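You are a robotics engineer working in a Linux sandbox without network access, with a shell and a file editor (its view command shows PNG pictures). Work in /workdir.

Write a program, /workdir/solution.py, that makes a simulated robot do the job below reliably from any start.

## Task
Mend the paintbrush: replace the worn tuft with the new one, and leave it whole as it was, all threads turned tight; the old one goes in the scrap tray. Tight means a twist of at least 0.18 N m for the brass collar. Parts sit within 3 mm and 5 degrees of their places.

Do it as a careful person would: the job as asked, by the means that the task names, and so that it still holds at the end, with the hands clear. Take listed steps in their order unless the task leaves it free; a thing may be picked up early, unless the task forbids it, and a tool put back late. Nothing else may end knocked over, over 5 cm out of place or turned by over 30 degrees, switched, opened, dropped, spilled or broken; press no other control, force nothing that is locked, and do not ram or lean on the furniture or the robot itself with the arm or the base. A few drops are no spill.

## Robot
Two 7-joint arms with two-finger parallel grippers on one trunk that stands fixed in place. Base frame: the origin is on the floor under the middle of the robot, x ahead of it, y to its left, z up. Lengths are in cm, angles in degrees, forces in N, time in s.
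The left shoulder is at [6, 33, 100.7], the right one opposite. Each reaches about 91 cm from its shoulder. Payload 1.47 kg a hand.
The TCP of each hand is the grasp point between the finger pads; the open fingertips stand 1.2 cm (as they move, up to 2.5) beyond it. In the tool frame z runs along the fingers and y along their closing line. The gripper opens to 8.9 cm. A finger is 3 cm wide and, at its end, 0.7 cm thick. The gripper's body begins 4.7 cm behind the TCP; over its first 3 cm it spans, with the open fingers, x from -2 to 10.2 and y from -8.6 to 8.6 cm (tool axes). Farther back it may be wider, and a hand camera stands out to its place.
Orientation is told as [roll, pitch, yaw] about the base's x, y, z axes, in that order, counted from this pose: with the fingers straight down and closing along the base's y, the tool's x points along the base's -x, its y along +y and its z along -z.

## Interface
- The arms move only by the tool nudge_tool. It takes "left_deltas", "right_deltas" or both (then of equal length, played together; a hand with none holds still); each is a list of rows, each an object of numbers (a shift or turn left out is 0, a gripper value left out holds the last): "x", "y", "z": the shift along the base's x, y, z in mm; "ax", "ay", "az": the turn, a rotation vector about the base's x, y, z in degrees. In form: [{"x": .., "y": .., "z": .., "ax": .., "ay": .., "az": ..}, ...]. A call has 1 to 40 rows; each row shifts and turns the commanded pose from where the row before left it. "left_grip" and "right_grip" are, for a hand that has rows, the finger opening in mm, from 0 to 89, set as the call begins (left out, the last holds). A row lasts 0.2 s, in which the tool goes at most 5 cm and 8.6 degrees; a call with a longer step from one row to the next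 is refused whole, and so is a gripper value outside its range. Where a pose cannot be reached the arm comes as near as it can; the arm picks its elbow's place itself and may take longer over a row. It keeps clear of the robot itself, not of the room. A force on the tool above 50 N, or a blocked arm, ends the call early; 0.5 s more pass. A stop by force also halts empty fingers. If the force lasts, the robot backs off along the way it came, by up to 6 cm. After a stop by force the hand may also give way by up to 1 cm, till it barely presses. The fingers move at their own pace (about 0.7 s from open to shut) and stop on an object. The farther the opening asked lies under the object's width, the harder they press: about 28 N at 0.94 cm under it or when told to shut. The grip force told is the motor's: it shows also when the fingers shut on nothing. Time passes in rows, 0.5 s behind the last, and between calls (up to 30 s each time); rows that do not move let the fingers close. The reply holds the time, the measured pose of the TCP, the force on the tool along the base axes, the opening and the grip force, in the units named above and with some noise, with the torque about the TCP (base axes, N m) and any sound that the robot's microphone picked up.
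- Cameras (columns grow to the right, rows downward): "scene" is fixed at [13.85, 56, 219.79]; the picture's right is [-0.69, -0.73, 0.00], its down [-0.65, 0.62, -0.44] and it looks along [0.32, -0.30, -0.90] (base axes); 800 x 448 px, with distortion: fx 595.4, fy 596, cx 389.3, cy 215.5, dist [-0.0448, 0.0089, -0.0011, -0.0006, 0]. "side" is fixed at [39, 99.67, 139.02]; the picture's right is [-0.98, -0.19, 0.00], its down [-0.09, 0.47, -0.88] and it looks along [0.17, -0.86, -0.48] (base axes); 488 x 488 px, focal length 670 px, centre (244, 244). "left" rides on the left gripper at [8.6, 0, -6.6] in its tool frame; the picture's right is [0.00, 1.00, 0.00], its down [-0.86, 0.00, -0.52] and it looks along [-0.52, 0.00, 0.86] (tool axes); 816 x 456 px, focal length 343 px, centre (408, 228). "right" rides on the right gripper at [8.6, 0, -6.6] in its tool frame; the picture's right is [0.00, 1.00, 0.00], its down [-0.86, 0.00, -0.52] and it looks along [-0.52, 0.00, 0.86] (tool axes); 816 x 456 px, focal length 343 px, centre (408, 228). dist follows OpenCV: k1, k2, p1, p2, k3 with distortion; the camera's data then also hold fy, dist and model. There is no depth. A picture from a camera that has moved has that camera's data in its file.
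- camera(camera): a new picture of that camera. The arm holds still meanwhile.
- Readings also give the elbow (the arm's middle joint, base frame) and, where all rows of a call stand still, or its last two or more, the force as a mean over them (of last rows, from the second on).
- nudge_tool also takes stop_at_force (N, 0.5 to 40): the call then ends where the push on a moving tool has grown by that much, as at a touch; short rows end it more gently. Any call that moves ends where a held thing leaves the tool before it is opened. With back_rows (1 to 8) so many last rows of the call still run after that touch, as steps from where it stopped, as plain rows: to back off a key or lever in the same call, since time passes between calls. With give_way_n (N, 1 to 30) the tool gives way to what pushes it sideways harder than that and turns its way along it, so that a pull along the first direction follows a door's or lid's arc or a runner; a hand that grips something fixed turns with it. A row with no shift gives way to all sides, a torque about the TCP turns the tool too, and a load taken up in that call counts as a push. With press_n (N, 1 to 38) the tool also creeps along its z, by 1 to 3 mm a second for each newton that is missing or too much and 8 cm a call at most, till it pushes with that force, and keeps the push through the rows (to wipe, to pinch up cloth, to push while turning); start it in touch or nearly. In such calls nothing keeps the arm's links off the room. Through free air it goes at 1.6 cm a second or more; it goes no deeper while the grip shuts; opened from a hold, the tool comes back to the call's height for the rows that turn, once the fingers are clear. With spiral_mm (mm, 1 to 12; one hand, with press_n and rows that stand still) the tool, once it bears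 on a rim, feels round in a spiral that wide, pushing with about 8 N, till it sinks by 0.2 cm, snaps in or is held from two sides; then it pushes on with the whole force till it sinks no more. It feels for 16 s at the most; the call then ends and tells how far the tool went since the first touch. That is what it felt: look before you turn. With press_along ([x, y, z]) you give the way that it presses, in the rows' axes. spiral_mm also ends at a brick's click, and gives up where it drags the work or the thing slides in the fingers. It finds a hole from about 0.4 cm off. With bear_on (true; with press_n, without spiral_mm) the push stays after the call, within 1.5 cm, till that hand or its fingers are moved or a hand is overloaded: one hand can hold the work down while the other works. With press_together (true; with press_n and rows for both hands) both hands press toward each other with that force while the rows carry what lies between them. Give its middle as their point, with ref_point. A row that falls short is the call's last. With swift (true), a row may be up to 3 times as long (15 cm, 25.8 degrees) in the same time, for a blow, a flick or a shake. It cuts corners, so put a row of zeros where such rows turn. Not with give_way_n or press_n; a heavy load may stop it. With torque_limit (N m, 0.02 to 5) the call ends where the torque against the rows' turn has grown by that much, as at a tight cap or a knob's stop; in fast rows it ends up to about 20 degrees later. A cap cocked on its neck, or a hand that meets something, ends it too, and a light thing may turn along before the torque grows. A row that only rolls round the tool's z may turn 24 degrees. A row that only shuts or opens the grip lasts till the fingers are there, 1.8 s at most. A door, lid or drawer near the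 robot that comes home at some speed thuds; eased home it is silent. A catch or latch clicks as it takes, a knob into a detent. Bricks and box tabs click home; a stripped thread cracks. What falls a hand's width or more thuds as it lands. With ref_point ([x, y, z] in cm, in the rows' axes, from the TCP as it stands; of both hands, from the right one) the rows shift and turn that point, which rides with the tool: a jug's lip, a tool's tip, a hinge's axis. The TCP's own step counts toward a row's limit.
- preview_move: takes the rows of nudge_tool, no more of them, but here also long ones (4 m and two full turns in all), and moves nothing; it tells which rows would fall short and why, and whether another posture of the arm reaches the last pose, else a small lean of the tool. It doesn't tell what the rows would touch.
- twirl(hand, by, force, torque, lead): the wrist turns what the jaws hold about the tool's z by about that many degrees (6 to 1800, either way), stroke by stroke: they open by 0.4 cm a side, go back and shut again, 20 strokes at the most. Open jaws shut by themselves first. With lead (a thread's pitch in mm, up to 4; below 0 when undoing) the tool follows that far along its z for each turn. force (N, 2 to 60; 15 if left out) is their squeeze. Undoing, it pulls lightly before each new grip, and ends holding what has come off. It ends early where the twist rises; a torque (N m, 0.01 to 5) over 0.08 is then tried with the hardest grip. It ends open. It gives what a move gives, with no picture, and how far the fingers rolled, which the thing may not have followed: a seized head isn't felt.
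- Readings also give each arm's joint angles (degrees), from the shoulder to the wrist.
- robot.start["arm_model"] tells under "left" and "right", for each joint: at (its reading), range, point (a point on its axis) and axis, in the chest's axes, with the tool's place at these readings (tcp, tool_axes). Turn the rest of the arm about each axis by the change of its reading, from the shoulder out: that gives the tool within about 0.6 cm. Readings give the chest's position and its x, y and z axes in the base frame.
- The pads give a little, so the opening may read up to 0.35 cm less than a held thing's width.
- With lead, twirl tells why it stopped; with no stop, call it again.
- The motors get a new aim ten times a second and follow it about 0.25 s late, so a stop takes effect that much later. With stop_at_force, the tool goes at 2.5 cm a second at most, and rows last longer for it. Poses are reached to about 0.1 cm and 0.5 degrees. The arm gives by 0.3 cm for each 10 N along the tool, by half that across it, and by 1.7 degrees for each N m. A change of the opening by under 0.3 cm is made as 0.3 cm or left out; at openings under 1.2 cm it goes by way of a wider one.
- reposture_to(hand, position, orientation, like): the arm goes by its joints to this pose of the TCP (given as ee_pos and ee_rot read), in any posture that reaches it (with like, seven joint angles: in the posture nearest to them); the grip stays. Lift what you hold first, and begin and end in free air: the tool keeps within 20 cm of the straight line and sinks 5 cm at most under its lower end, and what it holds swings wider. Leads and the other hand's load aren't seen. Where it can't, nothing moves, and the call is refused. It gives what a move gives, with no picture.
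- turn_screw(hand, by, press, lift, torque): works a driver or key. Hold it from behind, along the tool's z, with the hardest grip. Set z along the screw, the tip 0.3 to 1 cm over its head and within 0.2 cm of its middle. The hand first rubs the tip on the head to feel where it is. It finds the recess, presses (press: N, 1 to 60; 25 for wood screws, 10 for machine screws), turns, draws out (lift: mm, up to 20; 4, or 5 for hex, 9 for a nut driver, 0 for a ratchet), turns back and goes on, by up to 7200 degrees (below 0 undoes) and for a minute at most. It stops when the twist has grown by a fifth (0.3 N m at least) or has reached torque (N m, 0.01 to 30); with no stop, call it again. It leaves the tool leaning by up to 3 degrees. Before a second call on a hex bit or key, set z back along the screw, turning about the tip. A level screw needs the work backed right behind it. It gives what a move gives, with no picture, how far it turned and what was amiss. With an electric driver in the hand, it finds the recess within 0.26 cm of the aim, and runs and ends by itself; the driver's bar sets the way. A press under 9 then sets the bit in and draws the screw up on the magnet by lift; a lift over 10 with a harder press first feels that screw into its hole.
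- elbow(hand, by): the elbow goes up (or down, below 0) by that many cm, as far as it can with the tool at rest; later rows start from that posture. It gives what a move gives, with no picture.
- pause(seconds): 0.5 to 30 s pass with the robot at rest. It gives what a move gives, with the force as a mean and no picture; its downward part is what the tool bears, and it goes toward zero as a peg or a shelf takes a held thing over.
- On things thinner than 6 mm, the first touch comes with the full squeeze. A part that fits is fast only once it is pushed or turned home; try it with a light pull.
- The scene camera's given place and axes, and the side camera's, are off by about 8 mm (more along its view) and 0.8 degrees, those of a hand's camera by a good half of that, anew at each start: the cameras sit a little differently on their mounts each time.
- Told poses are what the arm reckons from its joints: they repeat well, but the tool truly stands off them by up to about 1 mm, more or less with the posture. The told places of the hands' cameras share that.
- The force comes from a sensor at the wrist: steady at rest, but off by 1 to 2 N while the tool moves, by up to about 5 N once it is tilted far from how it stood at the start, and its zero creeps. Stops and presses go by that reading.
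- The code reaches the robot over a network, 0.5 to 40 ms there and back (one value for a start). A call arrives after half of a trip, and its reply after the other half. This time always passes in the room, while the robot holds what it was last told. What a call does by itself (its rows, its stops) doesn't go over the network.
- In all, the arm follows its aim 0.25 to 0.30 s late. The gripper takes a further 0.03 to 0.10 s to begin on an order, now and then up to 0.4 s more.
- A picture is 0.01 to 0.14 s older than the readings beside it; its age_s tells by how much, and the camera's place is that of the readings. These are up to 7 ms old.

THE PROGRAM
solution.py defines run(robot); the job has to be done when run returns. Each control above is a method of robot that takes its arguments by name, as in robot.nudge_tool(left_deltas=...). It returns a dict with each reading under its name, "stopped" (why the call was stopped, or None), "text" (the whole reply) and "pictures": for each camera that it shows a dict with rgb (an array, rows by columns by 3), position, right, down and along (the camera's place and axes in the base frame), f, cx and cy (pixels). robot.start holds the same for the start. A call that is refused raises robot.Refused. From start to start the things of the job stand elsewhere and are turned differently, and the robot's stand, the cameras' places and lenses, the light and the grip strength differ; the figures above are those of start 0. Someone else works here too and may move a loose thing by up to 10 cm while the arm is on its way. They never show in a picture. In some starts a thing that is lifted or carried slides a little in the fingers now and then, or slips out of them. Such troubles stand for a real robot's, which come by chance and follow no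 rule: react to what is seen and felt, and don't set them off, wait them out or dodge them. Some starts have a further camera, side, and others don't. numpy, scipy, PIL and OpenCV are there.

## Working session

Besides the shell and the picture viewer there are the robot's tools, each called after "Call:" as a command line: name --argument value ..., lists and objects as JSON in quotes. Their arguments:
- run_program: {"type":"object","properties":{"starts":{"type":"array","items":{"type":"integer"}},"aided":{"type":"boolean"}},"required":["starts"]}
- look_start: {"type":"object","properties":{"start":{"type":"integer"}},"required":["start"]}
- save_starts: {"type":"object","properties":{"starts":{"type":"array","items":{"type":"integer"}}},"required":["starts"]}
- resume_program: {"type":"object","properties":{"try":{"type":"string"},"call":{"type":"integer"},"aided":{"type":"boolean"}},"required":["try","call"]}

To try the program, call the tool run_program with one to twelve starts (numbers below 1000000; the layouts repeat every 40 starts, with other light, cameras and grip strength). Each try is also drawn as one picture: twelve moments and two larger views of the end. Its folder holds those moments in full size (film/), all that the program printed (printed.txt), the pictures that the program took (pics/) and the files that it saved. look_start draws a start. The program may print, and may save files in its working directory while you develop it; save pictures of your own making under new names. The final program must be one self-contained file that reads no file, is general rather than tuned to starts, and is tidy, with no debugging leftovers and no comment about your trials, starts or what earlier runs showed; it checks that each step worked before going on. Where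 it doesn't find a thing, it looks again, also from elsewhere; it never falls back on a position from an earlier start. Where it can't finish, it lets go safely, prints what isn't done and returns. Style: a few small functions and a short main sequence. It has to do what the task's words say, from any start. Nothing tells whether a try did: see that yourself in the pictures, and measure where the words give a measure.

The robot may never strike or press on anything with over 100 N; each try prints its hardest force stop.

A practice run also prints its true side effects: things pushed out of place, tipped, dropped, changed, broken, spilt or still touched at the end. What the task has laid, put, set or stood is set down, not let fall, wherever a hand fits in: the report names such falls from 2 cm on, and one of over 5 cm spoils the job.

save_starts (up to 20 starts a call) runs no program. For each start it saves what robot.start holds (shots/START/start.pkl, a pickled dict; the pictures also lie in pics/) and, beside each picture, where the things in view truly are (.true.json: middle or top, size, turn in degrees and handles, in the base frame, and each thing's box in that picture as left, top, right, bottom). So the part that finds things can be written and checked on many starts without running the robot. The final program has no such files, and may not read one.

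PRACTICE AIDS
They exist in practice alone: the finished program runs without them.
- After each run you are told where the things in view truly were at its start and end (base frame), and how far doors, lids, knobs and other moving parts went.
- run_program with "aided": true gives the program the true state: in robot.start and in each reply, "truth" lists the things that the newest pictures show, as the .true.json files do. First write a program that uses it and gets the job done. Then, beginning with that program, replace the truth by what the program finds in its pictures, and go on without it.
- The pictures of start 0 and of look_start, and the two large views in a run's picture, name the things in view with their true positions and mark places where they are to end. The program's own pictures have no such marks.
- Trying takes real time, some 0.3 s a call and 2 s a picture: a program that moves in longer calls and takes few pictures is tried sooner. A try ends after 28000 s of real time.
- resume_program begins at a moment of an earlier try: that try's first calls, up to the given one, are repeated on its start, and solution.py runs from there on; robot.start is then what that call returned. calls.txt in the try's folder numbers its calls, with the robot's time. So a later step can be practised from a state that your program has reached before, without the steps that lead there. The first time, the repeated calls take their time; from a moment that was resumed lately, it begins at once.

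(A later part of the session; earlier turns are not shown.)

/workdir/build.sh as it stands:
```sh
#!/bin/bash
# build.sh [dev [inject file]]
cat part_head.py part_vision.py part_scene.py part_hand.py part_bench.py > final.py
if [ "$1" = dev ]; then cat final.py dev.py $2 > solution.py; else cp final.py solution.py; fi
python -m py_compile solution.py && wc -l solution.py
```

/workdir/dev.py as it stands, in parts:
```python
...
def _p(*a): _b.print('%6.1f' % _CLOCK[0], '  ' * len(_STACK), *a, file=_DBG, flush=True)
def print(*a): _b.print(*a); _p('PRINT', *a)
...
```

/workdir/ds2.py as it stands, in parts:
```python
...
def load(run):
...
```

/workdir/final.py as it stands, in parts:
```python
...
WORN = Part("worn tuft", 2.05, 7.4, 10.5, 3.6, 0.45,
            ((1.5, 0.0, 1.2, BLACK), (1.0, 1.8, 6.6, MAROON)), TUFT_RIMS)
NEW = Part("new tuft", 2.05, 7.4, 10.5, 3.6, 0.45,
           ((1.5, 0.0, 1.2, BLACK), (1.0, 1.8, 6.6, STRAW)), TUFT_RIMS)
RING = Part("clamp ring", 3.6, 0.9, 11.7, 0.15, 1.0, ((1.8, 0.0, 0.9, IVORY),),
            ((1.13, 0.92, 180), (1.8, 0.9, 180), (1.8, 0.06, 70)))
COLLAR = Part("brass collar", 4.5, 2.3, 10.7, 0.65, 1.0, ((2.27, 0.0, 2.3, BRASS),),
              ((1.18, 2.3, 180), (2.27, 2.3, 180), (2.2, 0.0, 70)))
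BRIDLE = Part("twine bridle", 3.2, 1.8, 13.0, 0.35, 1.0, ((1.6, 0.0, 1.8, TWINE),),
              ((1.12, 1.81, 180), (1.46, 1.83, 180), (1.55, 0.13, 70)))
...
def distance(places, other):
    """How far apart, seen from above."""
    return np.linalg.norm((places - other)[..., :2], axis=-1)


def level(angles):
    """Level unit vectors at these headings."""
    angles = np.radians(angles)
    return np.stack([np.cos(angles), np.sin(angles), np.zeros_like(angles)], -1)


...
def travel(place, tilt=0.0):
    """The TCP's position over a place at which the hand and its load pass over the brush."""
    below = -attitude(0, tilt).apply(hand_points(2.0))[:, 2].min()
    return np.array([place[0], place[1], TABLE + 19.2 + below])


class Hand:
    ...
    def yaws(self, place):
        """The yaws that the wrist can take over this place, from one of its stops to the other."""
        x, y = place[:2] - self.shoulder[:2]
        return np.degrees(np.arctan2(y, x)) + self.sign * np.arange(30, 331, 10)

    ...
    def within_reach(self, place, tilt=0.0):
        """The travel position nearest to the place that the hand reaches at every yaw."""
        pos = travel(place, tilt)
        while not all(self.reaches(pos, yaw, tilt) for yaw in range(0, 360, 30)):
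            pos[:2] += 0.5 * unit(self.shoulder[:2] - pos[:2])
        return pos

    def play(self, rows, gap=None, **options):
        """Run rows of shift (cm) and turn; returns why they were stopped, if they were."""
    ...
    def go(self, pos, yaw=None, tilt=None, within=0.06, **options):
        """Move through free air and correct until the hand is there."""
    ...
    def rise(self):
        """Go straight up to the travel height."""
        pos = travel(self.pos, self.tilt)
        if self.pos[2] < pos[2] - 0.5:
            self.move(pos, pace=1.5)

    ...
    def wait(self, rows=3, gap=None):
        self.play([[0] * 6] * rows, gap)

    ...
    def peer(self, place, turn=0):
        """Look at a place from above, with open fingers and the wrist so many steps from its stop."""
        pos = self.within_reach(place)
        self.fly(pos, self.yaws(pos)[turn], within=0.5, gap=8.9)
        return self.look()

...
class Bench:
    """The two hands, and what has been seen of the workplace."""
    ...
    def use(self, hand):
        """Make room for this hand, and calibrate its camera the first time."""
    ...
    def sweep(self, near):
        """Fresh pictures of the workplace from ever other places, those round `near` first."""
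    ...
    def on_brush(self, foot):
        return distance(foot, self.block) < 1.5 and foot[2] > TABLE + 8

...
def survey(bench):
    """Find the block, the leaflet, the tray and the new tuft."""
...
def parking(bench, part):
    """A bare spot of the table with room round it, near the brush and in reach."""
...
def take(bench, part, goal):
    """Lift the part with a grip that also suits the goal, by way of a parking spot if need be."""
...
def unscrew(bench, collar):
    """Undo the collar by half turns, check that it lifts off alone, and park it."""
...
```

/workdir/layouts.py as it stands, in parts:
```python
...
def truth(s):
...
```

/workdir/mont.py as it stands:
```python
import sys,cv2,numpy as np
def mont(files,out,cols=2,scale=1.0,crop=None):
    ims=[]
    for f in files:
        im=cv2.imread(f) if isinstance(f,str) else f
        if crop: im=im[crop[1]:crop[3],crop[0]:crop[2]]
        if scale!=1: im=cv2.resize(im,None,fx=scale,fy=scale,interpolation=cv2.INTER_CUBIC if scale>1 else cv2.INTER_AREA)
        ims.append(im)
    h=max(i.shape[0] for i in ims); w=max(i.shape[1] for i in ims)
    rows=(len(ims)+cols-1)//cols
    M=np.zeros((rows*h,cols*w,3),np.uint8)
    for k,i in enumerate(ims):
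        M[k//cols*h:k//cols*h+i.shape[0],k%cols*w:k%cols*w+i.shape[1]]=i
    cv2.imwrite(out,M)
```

View /workdir/v/a.png

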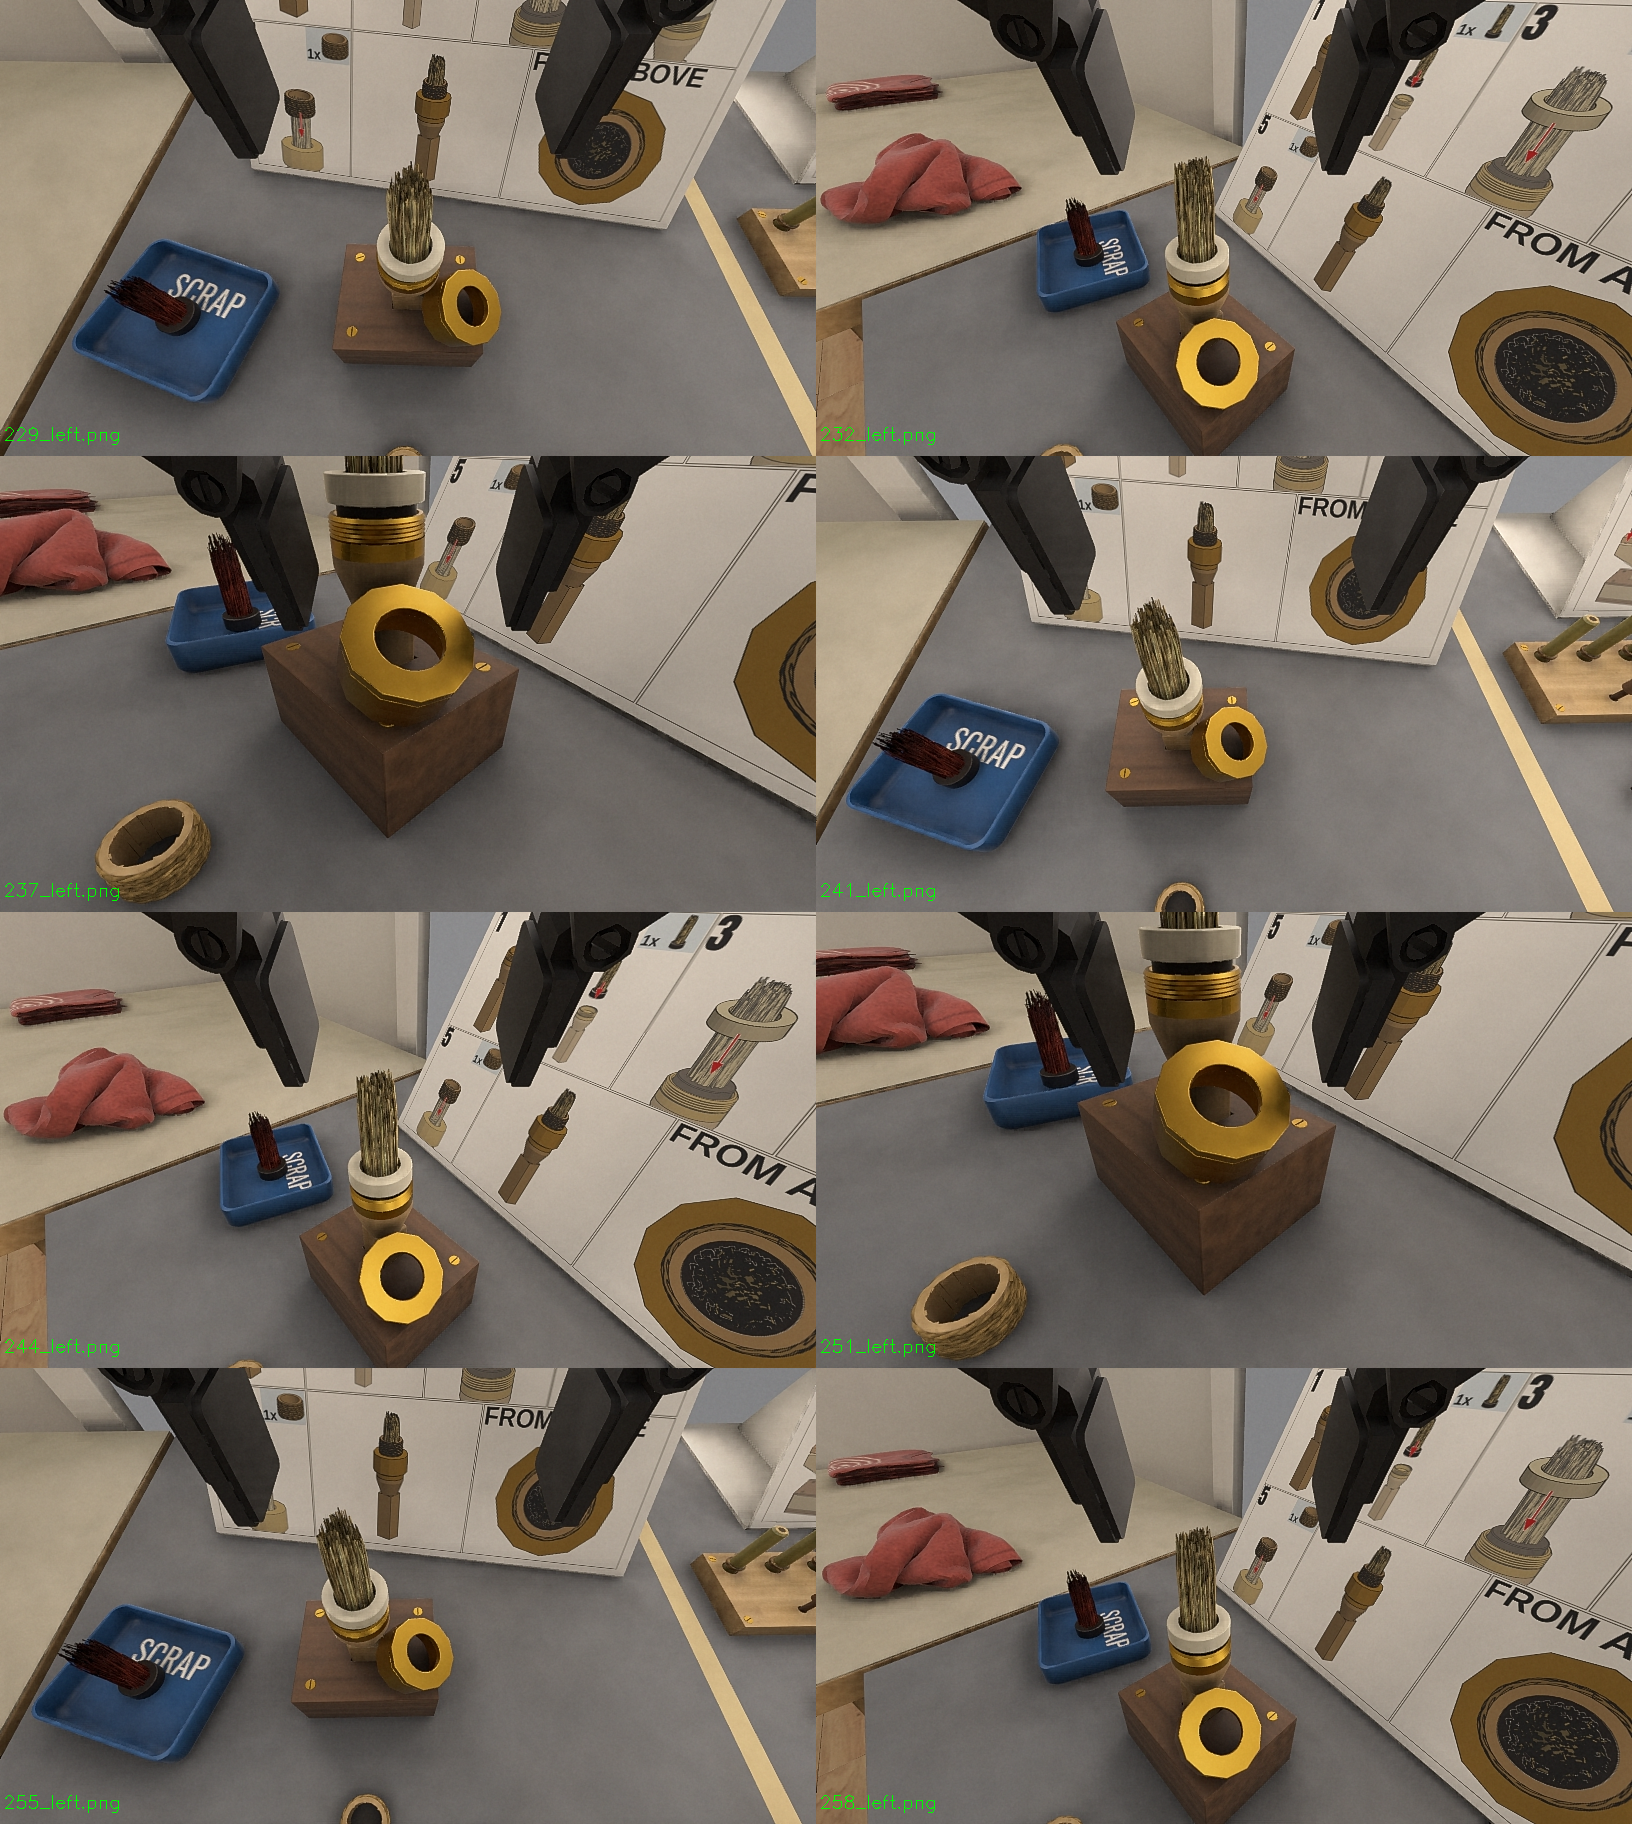

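```bash
cd /workdir && cp final.py final_v028.py && ./build.sh dev && cat brief.py
```

```text
961 solution.py
import sys,glob,re,numpy as np
for run in sorted(sum([glob.glob(f'runs/{a}*') for a in sys.argv[1:]],[])):
    L=open(run+'/debug.txt').read().split('\n'); out=[]; low=[]; tw=[]; sh={}; sc=[]
    for i,l in enumerate(L):
        s=re.sub(' +',' ',l).strip()
        if 'PRINT' in l and 'mended' not in l or 'TEXT' in l or 'Error' in l or '= None' in l and 'find_part' not in l or '= False' in l or 'INJECT' in l: out.append(s[:170])
        m=re.search(r'seen_at +(\w+ ?\w*) \[.*= \[.* col (\S+) edge (\S+)',l)
        if m: sc.append((float(m[2]),float(m[3]),m[1]))
        if '< lower' in l: low.append(s.split()[-1].replace('0.','.'))
        if ' share ' in l: sh.setdefault(s.split()[2],[]).append(float(s.split()[3]))
        if ' twist ' in l: tw.append(s.split()[2])
    gr=[re.search(r'= \((\w)\w+ \S+ (\S+)\)',l).group(1,2) for l in L if 'choose_grasp' in l and 'None' not in l]
    print(run[9:],L[-2][:22].strip(),'| low',' '.join(x for x in low if abs(float(x))>.15),'| tw',tw[-1:],'|',''.join(a+b.strip('0') for a,b in gr),'|',{k:min(v) for k,v in sh.items()},sc and min(sc),sc and min(sc,key=lambda x:x[1]))
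    for o in out[:10]: print('     ',o)
```

Call:
run_program --starts '[1009,1011]' --aided true

```text
start 1009: the program ran to its end; ended at 476 s after 321 calls; force stops 0; side effects: none; picture: runs/029_start1009/film.png
truly, at the start (base frame, cm): new tuft middle [67.5, 13.0, 77.7], turned 5.0 degrees; twine bridle middle [60.0, 11.0, 87.9], turned -90.0 degrees; brass collar middle [60.0, 11.0, 85.8], turned -90.0 degrees; worn tuft middle [60.0, 11.0, 88.2], turned -90.0 degrees; scrap tray top [55.7, 23.7, 74.4], turned -63.0 degrees; paintbrush handle middle [60.0, 11.0, 79.9], turned -90.0 degrees; scrap tray middle [55.7, 23.7, 75.3], turned -63.0 degrees; short cane middle [68.7, -22.8, 77.8], turned -90.0 degrees; locking peg middle [64.1, -26.9, 76.5], turned -90.0 degrees
truly, at the end (base frame, cm): new tuft middle [60.0, 11.0, 88.2], turned 175.0 degrees; twine bridle middle [60.0, 11.1, 87.9], turned -95.0 degrees; brass collar middle [60.0, 11.0, 85.8], turned 68.0 degrees; worn tuft middle [55.5, 24.2, 78.1], turned -77.0 degrees; scrap tray top [55.7, 23.7, 74.4], turned -63.0 degrees; madder red t-shirt middle [48.2, 60.4, 76.6], its own corners (two of the hem, then the upper outer ends) [[50.0, 59.6, 74.1], [46.6, 65.5, 74.1], [44.4, 69.1, 74.5], [54.8, 53.1, 74.1]], the middle of its top edge [48.2, 71.9, 74.1], 24% lying open; brush stock middle [51.1, -33.0, 75.1], turned -90.0 degrees; locking peg middle [64.1, -35.1, 76.5], turned -90.0 degrees; short cane middle [68.7, -39.2, 77.8], turned -90.0 degrees; brush yoke middle [52.0, -68.0, 74.5], turned -87.0 degrees; short cane middle [68.7, -35.1, 77.8], turned -90.0 degrees; short cane middle [68.7, -31.0, 77.8], turned -90.0 degrees; locking peg middle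 [64.1, -26.9, 76.5], turned -90.0 degrees; scrap tray middle [55.7, 23.7, 75.3], turned -63.0 degrees; short cane middle [68.7, -26.9, 77.8], turned -90.0 degrees; rake brush leaflet middle [84.4, -50.0, 87.3], turned -90.0 degrees
Trying again: the left hand was stopped in row 1 (left hand): the held thing left the tool; the commanded pose is now the measured one.
The brush is mended.

start 1011: the program ran to its end; ended at 474 s after 321 calls; force stops 0; side effects: none; picture: runs/029_start1011/film.png
truly, at the start (base frame, cm): new tuft middle [64.0, -10.8, 77.7], turned -156.0 degrees; twine bridle middle [65.0, 1.0, 87.9], turned -90.0 degrees; brass collar middle [65.0, 1.0, 85.8], turned -90.0 degrees; worn tuft middle [65.0, 1.0, 88.2], turned -90.0 degrees; scrap tray top [64.1, 19.0, 74.4], turned -107.0 degrees; paintbrush handle middle [65.0, 1.0, 79.9], turned -90.0 degrees; scrap tray middle [64.1, 19.0, 75.3], turned -107.0 degrees; brush stock middle [56.1, -43.0, 75.1], turned -90.0 degrees; locking peg middle [69.1, -36.9, 76.5], turned -90.0 degrees; madder red t-shirt middle [53.2, 50.4, 76.6], its own corners (two of the hem, then the upper outer ends) [[55.0, 49.7, 74.1], [51.6, 55.5, 74.1], [49.4, 59.1, 74.5], [59.8, 43.1, 74.1]], the middle of its top edge [53.1, 61.9, 74.1], 24% lying open; short cane middle [73.7, -32.8, 77.8], turned -90.0 degrees
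truly, at the end (base frame, cm): new tuft middle [65.0, 1.0, 88.2], turned 131.0 degrees; twine bridle middle [65.0, 1.1, 87.9], turned -90.0 degrees; brass collar middle [65.0, 1.0, 85.8], turned 60.0 degrees; worn tuft middle [64.0, 19.7, 78.1], turned -74.0 degrees; scrap tray top [64.1, 19.0, 74.4], turned -107.0 degrees; madder red t-shirt middle [53.2, 50.4, 76.6], its own corners (two of the hem, then the upper outer ends) [[55.0, 49.7, 74.1], [51.6, 55.5, 74.1], [49.4, 59.1, 74.5], [59.8, 43.1, 74.1]], the middle of its top edge [53.1, 61.9, 74.1], 24% lying open; brush stock middle [56.1, -43.0, 75.1], turned -90.0 degrees; locking peg middle [69.1, -45.1, 76.5], turned -90.0 degrees; locking peg middle [69.1, -36.9, 76.5], turned -90.0 degrees; short cane middle [73.7, -49.2, 77.8], turned -90.0 degrees; short cane middle [73.7, -45.1, 77.8], turned -90.0 degrees; short cane middle [73.7, -41.0, 77.8], turned -90.0 degrees; short cane middle [73.7, -36.9, 77.8], turned -90.0 degrees; short cane middle [73.7, -32.8, 77.8], turned -90.0 degrees; brush yoke middle [57.0, -78.0, 74.5], turned -87.0 degrees; scrap tray middle [64.1, 19.0, 75.3], turned -107.0 degrees
The brush is mended.
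```

```bash
cd /workdir && python brief.py 029; grep -n -B12 -A22 "held thing left" runs/029_start1009/debug.txt | cut -c1-230 | head -70; grep -l "held thing left" runs/*/debug.txt runs/*/printed.txt | head -40
```

```text
start1009 473.5  PRINT The brus | low .32 | tw ['0.38'] | lllllll | {'grey': 0.75, 'ivory': 0.93, 'blue': 0.67} (0.38, 0.63, 'brass collar') (0.63, 0.57, 'brass collar')
      37.0 TEXT ['stopped in row 1 (left hand): the held thing left the tool; the commanded pose is now the measured one'] [48.9, 10.89, 95.65] [31.1, 3.1, -4.0, 115.1, 0.5, 61
      37.0 PRINT Trying again: the left hand was stopped in row 1 (left hand): the held thing left the tool; the commanded pose is now the measured one.
      40.5 < seen_at twine bridle [59.88, 10.95, 87.0] 0.60 = None true [48.8, 2.7] 74.0 tilt 0 col 0.07 edge 0.50
      43.4 < seen_at twine bridle [59.88, 10.95, 87.0] 0.60 = None true [48.8, 2.7] 74.0 tilt 0 col 0.05 edge 0.49
start1011 470.5  PRINT The brus | low  | tw ['0.4'] | llll12lll | {'grey': 0.95, 'ivory': 0.87, 'blue': 0.67} (0.27, 0.72, 'new tuft') (0.68, 0.59, 'brass collar')
7-  16.2      < find_part  new tuft arr = None true [67.5, 13.0] 74.0 tilt 0
8-  16.2        < seen_at  new tuft [67.48, 12.95, 74.0] 0.60 = [67.31, 12.96, 74.0] true [67.5, 13.0] 74.0 tilt 0 col 0.73 edge 0.72
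9-  16.2      < find_part  new tuft arr = [67.31, 12.96, 74.0] true [67.5, 13.0] 74.0 tilt 0
10-  16.2    < search = [67.31, 12.96, 74.0] 
11-  16.2  > remove  twine bridle
12-  16.2    < choose_grasp  twine bridle [48.88, 10.95, 74.0] = (left 7.74 0) 
13-  16.2    > pick  twine bridle left 7.74 0
14-  25.2      < seen_at  twine bridle [59.88, 10.95, 87.0] 1.20 = [59.92, 10.94, 87.0] true [60.0, 11.0] 87.0 tilt 0 col 0.67 edge 0.61
15-  33.0    < pick = left 
16-  33.0    > park  left twine bridle
17-  36.5      share grey 0.75
18-  36.5      > put_down  left twine bridle [48.88, 10.95, 74.0] [48.88, 10.95, 76.81]
19:  37.0        TEXT ['stopped in row 1 (left hand): the held thing left the tool; the commanded pose is now the measured one'] [48.9, 10.89, 95.65] [31.1, 3.1, -4.0, 115.1, 0.5, 61.8, -150.7]
20:  37.0  PRINT Trying again: the left hand was stopped in row 1 (left hand): the held thing left the tool; the commanded pose is now the measured one.
21-  37.0  > recover  twine bridle
22-  40.5    < seen_at  twine bridle [59.88, 10.95, 87.0] 0.60 = None true [48.8, 2.7] 74.0 tilt 0 col 0.07 edge 0.50
23-  43.4    < seen_at  twine bridle [59.88, 10.95, 87.0] 0.60 = None true [48.8, 2.7] 74.0 tilt 0 col 0.05 edge 0.49
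24-  43.4    > search  twine bridle <generator object Bench.sweep at 0x7f9b36bab840>
25-  46.3      < find_part  twine bridle arr = None true [48.8, 2.7] 74.0 tilt 0
26-  50.5        < seen_at  twine bridle [48.68, 2.55, 74.0] 0.60 = [48.63, 2.65, 74.0] true [48.8, 2.7] 74.0 tilt 0 col 0.79 edge 0.72
27-  50.5      < find_part  twine bridle arr = [48.63, 2.65, 74.0] true [48.8, 2.7] 74.0 tilt 0
28-  50.5    < search = [48.63, 2.65, 74.0] 
29-  50.5  > remove  twine bridle
30-  50.5  > unscrew  brass collar
31-  54.7    < seen_at  brass collar [59.88, 10.95, 84.7] 0.60 = [59.96, 10.95, 84.7] true [60.0, 11.0] 84.7 tilt 0 col 0.61 edge 0.63
32-  60.7    < seen_at  brass collar [59.88, 10.95, 84.7] 0.60 = [59.98, 10.96, 84.7] true [60.0, 11.0] 84.7 tilt 0 col 0.38 edge 0.63
33-  63.1    < seen_at  brass collar [59.88, 10.95, 84.7] 0.60 = [59.93, 10.96, 84.7] true [60.0, 11.0] 84.7 tilt 0 col 0.62 edge 0.61
34- 140.8      share ivory 0.93
35- 140.8    < comes_off  left = True 
36- 142.3    > park  left brass collar
37- 150.1      share grey 1.00
38- 150.1      > put_down  left brass collar [48.96, 10.96, 74.0] [48.96, 10.96, 76.98]
39- 162.3        < lower brass collar [48.96, 10.96, 76.98] -0.02
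40- 166.4        < seen_at  brass collar [48.96, 10.96, 74.0] 1.20 = [49.02, 11.04, 74.0] true [49.1, 11.1] 74.0 tilt 0 col 0.82 edge 0.74
41- 166.4      < put_down =  
42- 166.4    < park =  
runs/013_start37/debug.txt
runs/016_start16/debug.txt
runs/021_start110/debug.txt
runs/029_start1009/debug.txt
runs/028_start1011/printed.txt
runs/029_start1009/printed.txt
```

```bash
cd /workdir && ls runs/028_start1009/pics | grep png | tr '\n' ' '; grep camera runs/028_start1009/calls.txt | tr '\n' ';'; cat runs/028_start1009/pics/0[01]8_left.json
```

```text
000_left.png 000_right.png 000_scene.png 000_side.png 003_left.png 004_right.png 008_left.png 010_left.png 013_left.png 015_left.png 018_left.png 026_left.png 034_left.png 036_left.png 042_left.png 044_left.png 112_left.png 118_left.png 125_left.png 127_left.png 141_left.png 148_left.png 150_left.png 159_left.png 167_left.png 169_left.png 174_left.png 183_left.png 188_left.png 339_left.png 347_left.png 349_left.png 354_left.png 363_left.png 369_left.png 371_left.png 376_left.png 387_left.png 396_left.png 398_left.png 403_left.png 411_left.png 418_left.png 420_left.png 426_left.png 428_left.png 517_left.png 522_left.png 531_left.png 538_left.png 3 3.5 s camera;4 3.7 s camera;7 8.1 s camera;9 10.5 s camera;11 13.3 s camera;13 16.1 s camera;15 25.4 s camera;22 34.5 s camera;28 49.5 s camera;30 51.2 s camera;35 57.3 s camera;37 60.2 s camera;92 141.9 s camera;97 149.7 s camera;103 164.4 s camera;105 167.5 s camera;117 181.5 s camera;123 196.4 s camera;125 198.7 s camera;133 207.8 s camera;140 221.6 s camera;142 227.2 s camera;146 233.7 s camera;154 248.0 s camera;159 253.3 s camera;303 376.6 s camera;310 390.1 s camera;312 391.4 s camera;317 398.8 s camera;325 410.0 s camera;331 417.3 s camera;333 419.6 s camera;337 428.7 s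 camera;348 440.8 s camera;356 451.3 s camera;358 453.8 s camera;363 463.1 s camera;371 473.7 s camera;377 482.9 s camera;379 483.7 s camera;385 490.4 s camera;387 492.8 s camera;472 611.4 s camera;477 620.9 s camera;485 630.6 s camera;492 639.7 s camera;{"position": [46.85, 9.98, 102.25], "right": [-0.1042, 0.9946, 0.0042], "down": [0.8512, 0.087, 0.5175], "along": [0.5144, 0.0575, -0.8557], "f": 343.4, "cx": 408.0, "cy": 228.0, "age_s": 0.046}{"position": [51.28, 9.9, 102.16], "right": [-0.1269, 0.9919, 0.0008], "down": [0.847, 0.108, 0.5204], "along": [0.5162, 0.0667, -0.8539], "f": 343.4, "cx": 408.0, "cy": 228.0, "age_s": 0.033}
```

```bash
cd /workdir && python - <<'E'
import glob,cv2
from mont import mont
ims=[]
for n in '167 174 183 188 339 349 363 369'.split():
    f=f'runs/028_start1009/pics/{n}_left.png'
    im=cv2.rotate(cv2.imread(f),cv2.ROTATE_180)[:,200:616].copy(); cv2.putText(im,f.split('/')[-1],(3,440),0,0.6,(0,255,0),1); ims.append(im)
mont(ims,'v/a.png',4,1)
E
grep -A14 "pick  new tuft" runs/029_start1009/debug.txt | cut -c1-200
```

```text
 222.6    > pick  new tuft left 191.90 0
 228.2      < seen_at  new tuft [67.31, 12.96, 74.0] 1.20 = [67.42, 13.02, 74.0] true [67.5, 13.0] 74.0 tilt 0 col 0.57 edge 0.66
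 235.5      < seen_at  new tuft [67.42, 13.02, 74.0] 1.20 = [67.35, 13.0, 74.0] true [67.5, 13.0] 74.0 tilt 0 col 0.54 edge 0.67
 244.5    < pick = left 
 244.5    > put_on  left new tuft handle
 251.7      < seen_at  handle [59.96, 10.96, 83.9] 0.60 = [59.98, 11.05, 83.9] true [60.0, 11.0] 74.6 tilt 0 col 0.46 edge 0.66
 256.4      < lower new tuft [59.97, 11.02, 90.6] 0.32
 260.2    < seen_at  new tuft [59.96, 10.96, 84.5] 0.60 = [59.96, 10.95, 84.5] true [60.0, 11.0] 84.5 tilt 0 col 0.47 edge 0.72
 260.2  > mount  clamp ring new tuft
 260.2    < choose_grasp  clamp ring [59.96, 10.96, 85.7] = (left 57.75 0) 
 260.2    > pick  clamp ring left 57.75 0
 262.9      < seen_at  clamp ring [59.96, -1.04, 74.0] 1.20 = [59.95, -1.15, 74.0] true [60.0, -1.1] 74.0 tilt 0 col 0.86 edge 0.79
 272.7      < seen_at  clamp ring [59.95, -1.15, 74.0] 1.20 = [59.99, -1.06, 74.0] true [60.0, -1.1] 74.0 tilt 0 col 0.90 edge 0.75
 280.8    < pick = left 
 280.8    > put_on  left clamp ring new tuft
```

View /workdir/v/a.png

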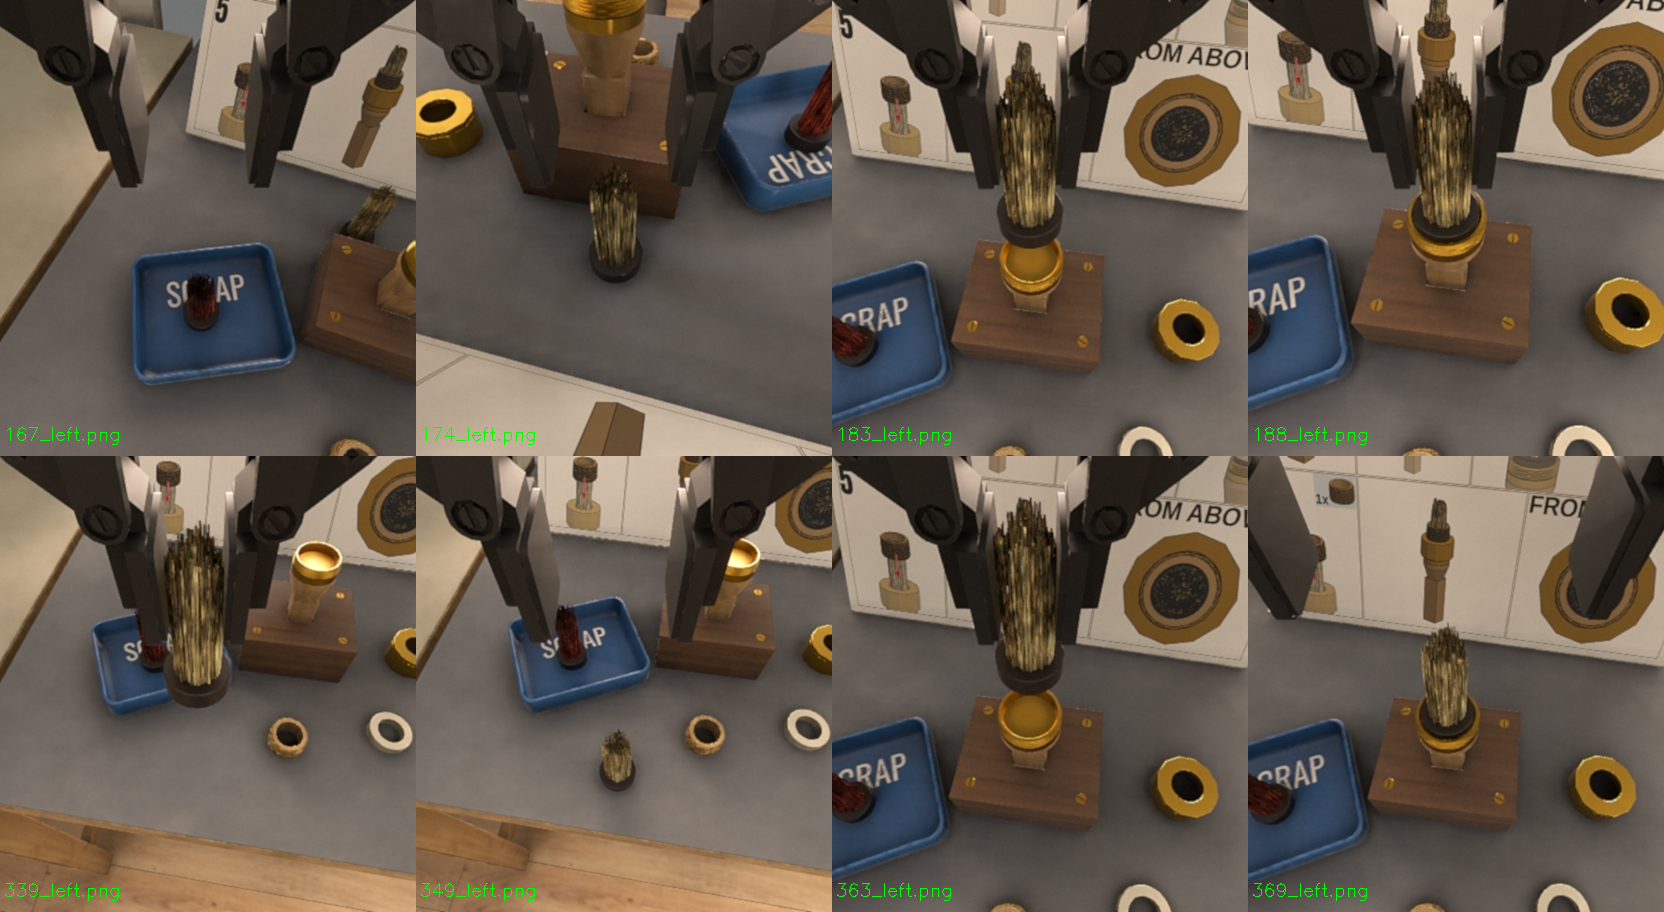

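```bash
cd /workdir && python - <<'E'
import json
L=json.load(open('runs/027_start206/log.json'))
for l in L[-3:]:
    print(l['tag'], json.dumps(l['truth'].get('brass collar')))
L=json.load(open('runs/029_start1009/log.json'))
for l in L[8:13]:
    print(l['tag'], json.dumps(l['truth'].get('twine bridle')))
E
cat ed.py; python - <<'E'
import pickle,glob
s=pickle.load(open(sorted(glob.glob('/workdir/shots/*/start.pkl'))[0],'rb'))
for j in s['arm_model']['left']['joints'] if 'joints' in s['arm_model']['left'] else s['arm_model']['left'].items(): print(j)
E
ls; nproc
```

```text
recover search {"name": "brass collar", "centre": [59.6, -11.0, 76.3], "size": [4.6, 4.6, 2.3], "yaw": 101.0, "tilt": 90, "foot_top_z": [73.7, 78.9]}
recover search {"name": "brass collar", "centre": [59.6, -11.0, 76.3], "size": [4.6, 4.6, 2.3], "yaw": 101.0, "tilt": 90, "foot_top_z": [73.7, 78.9]}
recover search {"name": "brass collar", "centre": [59.6, -11.0, 76.3], "size": [4.6, 4.6, 2.3], "yaw": 101.0, "tilt": 90, "foot_top_z": [73.7, 78.9]}
recover {"name": "twine bridle", "centre": [48.8, 2.7, 74.9], "size": [3.2, 3.2, 1.8], "yaw": -106.0, "tilt": 0, "foot_top_z": [74.0, 75.8]}
recover {"name": "twine bridle", "centre": [48.8, 2.7, 74.9], "size": [3.2, 3.2, 1.8], "yaw": -106.0, "tilt": 0, "foot_top_z": [74.0, 75.8]}
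recover search {"name": "twine bridle", "centre": [48.8, 2.7, 74.9], "size": [3.2, 3.2, 1.8], "yaw": -106.0, "tilt": 0, "foot_top_z": [74.0, 75.8]}
recover search {"name": "twine bridle", "centre": [48.8, 2.7, 74.9], "size": [3.2, 3.2, 1.8], "yaw": -106.0, "tilt": 0, "foot_top_z": [74.0, 75.8]}
unscrew {"name": "twine bridle", "centre": [48.8, 2.7, 74.9], "size": [3.2, 3.2, 1.8], "yaw": -106.0, "tilt": 0, "foot_top_z": [74.0, 75.8]}
def sub(f,a,b,n=1):
    s=open(f).read(); assert s.count(a)>=1,(f,a); open(f,'w').write(s.replace(a,b) if n==0 else s.replace(a,b,n))
def func(f,name,new):
    """replace a top-level function"""
    import re
    s=open(f).read(); m=re.search(r'^def %s\(.*?(?=\n\n\n|\n\Z)'%name,s,re.S|re.M); assert m,name
    open(f,'w').write(s[:m.start()]+new.strip('\n')+s[m.end():] if new else s[:m.start()]+s[m.end()+3:])
('at', [54.27, -27.46, -28.98, 121.25, -12.98, 83.34, -150.38])
('range', [[-175.0, 175.0], [-116.0, 118.0], [-175.0, 175.0], [-3.0, 181.0], [-175.0, 175.0], [-95.0, 178.0], [-175.0, 175.0]])
('point', [[6.0, 33.0, 0.0], [6.0, 33.0, 0.0], [-1.89, 43.97, 26.0], [2.56, 42.14, 28.12], [33.75, 26.41, 31.66], [33.75, 26.41, 31.66], [40.36, 22.65, 21.97]])
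('axis', [[0.0, 0.0, -1.0], [0.8118, 0.584, 0.0], [0.2693, -0.3743, -0.8874], [0.459, 0.8599, -0.2234], [-0.8635, 0.491, 0.1155], [0.4942, 0.8693, -0.0004], [-0.0002, 0.0005, 1.0]])
('slides', [False, False, False, False, False, False, False])
('tcp', [40.36, 22.64, 6.99])
('tool_axes', [[-1.0, -0.0001, -0.0002], [-0.0001, 1.0, -0.0005], [0.0002, -0.0005, -1.0]])
__pycache__
aided.py
brief.py
build.sh
colours.py
dev.py
ds.pkl
ds.py
ds2.py
e1.py
e2.py
e3.py
e4.py
e5.py
e6.py
e7.py
e8.py
ed.py
evalfit.py
evalscene.py
final.py
final_v028.py
inj1.py
layouts.py
lib0.py
mkds.py
mont.py
old_bench.py
ortho.py
part_bench.py
part_hand.py
part_head.py
part_scene.py
part_vision.py
pics
pp.sh
prof.py
runs
screws.py
shots
slides.py
solution.py
start0
summ.py
t1.py
t2.py
t3.py
t4.pkl
t4.py
t5.py
t6.pkl
t6.py
v
vw.py
2
```

```bash
cd /workdir && cat > e9.py <<'E'

# data gathering: drop each part on its way and look at how it lies
def _drop(bench, hand, part, rng):
    goal = bench.block + rng.uniform([-14, -12, 0], [2, 12, 0]) * rng.uniform(.25, 1)
    hand.rise()
    a = hand.pos; b = travel(goal, hand.tilt)
    hand.go(b, within=1)
    d = rng.normal(size=2) * .5
    hand.play([[d[0], d[1], 0, rng.normal() * 3, rng.normal() * 3, rng.normal() * 3]] * 5, part.width + .6)
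    hand.wait(8, 7.0)
    hand.go(travel(hand.pos, 0), hand.yaw, 0.0, within=.5)
    _STACK.append('sweep:' + part.name)
    seen = 0
    for k, view in enumerate(bench.sweep(goal)):
        t = _T.get(part.name)
        if t: truth = t; seen += 1
        if seen >= 3 and k >= 3: break
    _STACK.pop()
    if not seen: _p('DROP', part.name, 'lost'); return None
    c = np.array(truth['centre'])
    _p('DROP', part.name, np.round(goal - bench.block, 1)[:2], '->', np.round(c - bench.block, 1), truth['tilt'], truth['yaw'])
    if c[2] < 70 or np.hypot(*(c - bench.block)[:2]) > 30: return None
    _STACK.append('round:' + part.name)
    hand = bench.main
    if distance(hand.within_reach(c), c) > 8: hand = min(bench.hands, key=lambda each: distance(each.shoulder, c))
    for turn in 0, 9, 18, 27:
        bench.use(hand).peer(c - 4 * level(hand.yaws(c)[turn]), turn)
    _STACK.pop()
    bench.feet[part] = np.array([c[0], c[1], truth['foot_top_z'][0]])
    return truth

def _run(robot):
    bench = Bench(robot); survey(bench)
    rng = np.random.default_rng(int(abs(bench.feet[NEW][0]) * 1000))
    for part in BRIDLE, COLLAR, RING, WORN, NEW:
        for k in range(3 if part is not RING else 1):
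            try:
                if part is COLLAR and k == 0:
                    global park
                    old = park; park = lambda *a: None
                    try: unscrew(bench, COLLAR)
                    finally: park = old
                    hand = bench.main
                else: hand = take(bench, part, parking(bench, part))
                t = _drop(bench, hand, part, rng)
            except (Setback, Failure) as e:
                _p('DROP setback', part.name, e); 
                for h in bench.hands:
                    if not h.resting: h.wait(5, 7.0); h.rise()
                break
            if t is None: bench.feet.pop(part); break
            if t['tilt'] > 10 and not (t['tilt'] > 170 and part is BRIDLE): break
        if part in bench.feet and bench.on_brush(bench.feet[part]) and part is not NEW: return
E
./build.sh dev e9.py
```

```text
1014 solution.py
```

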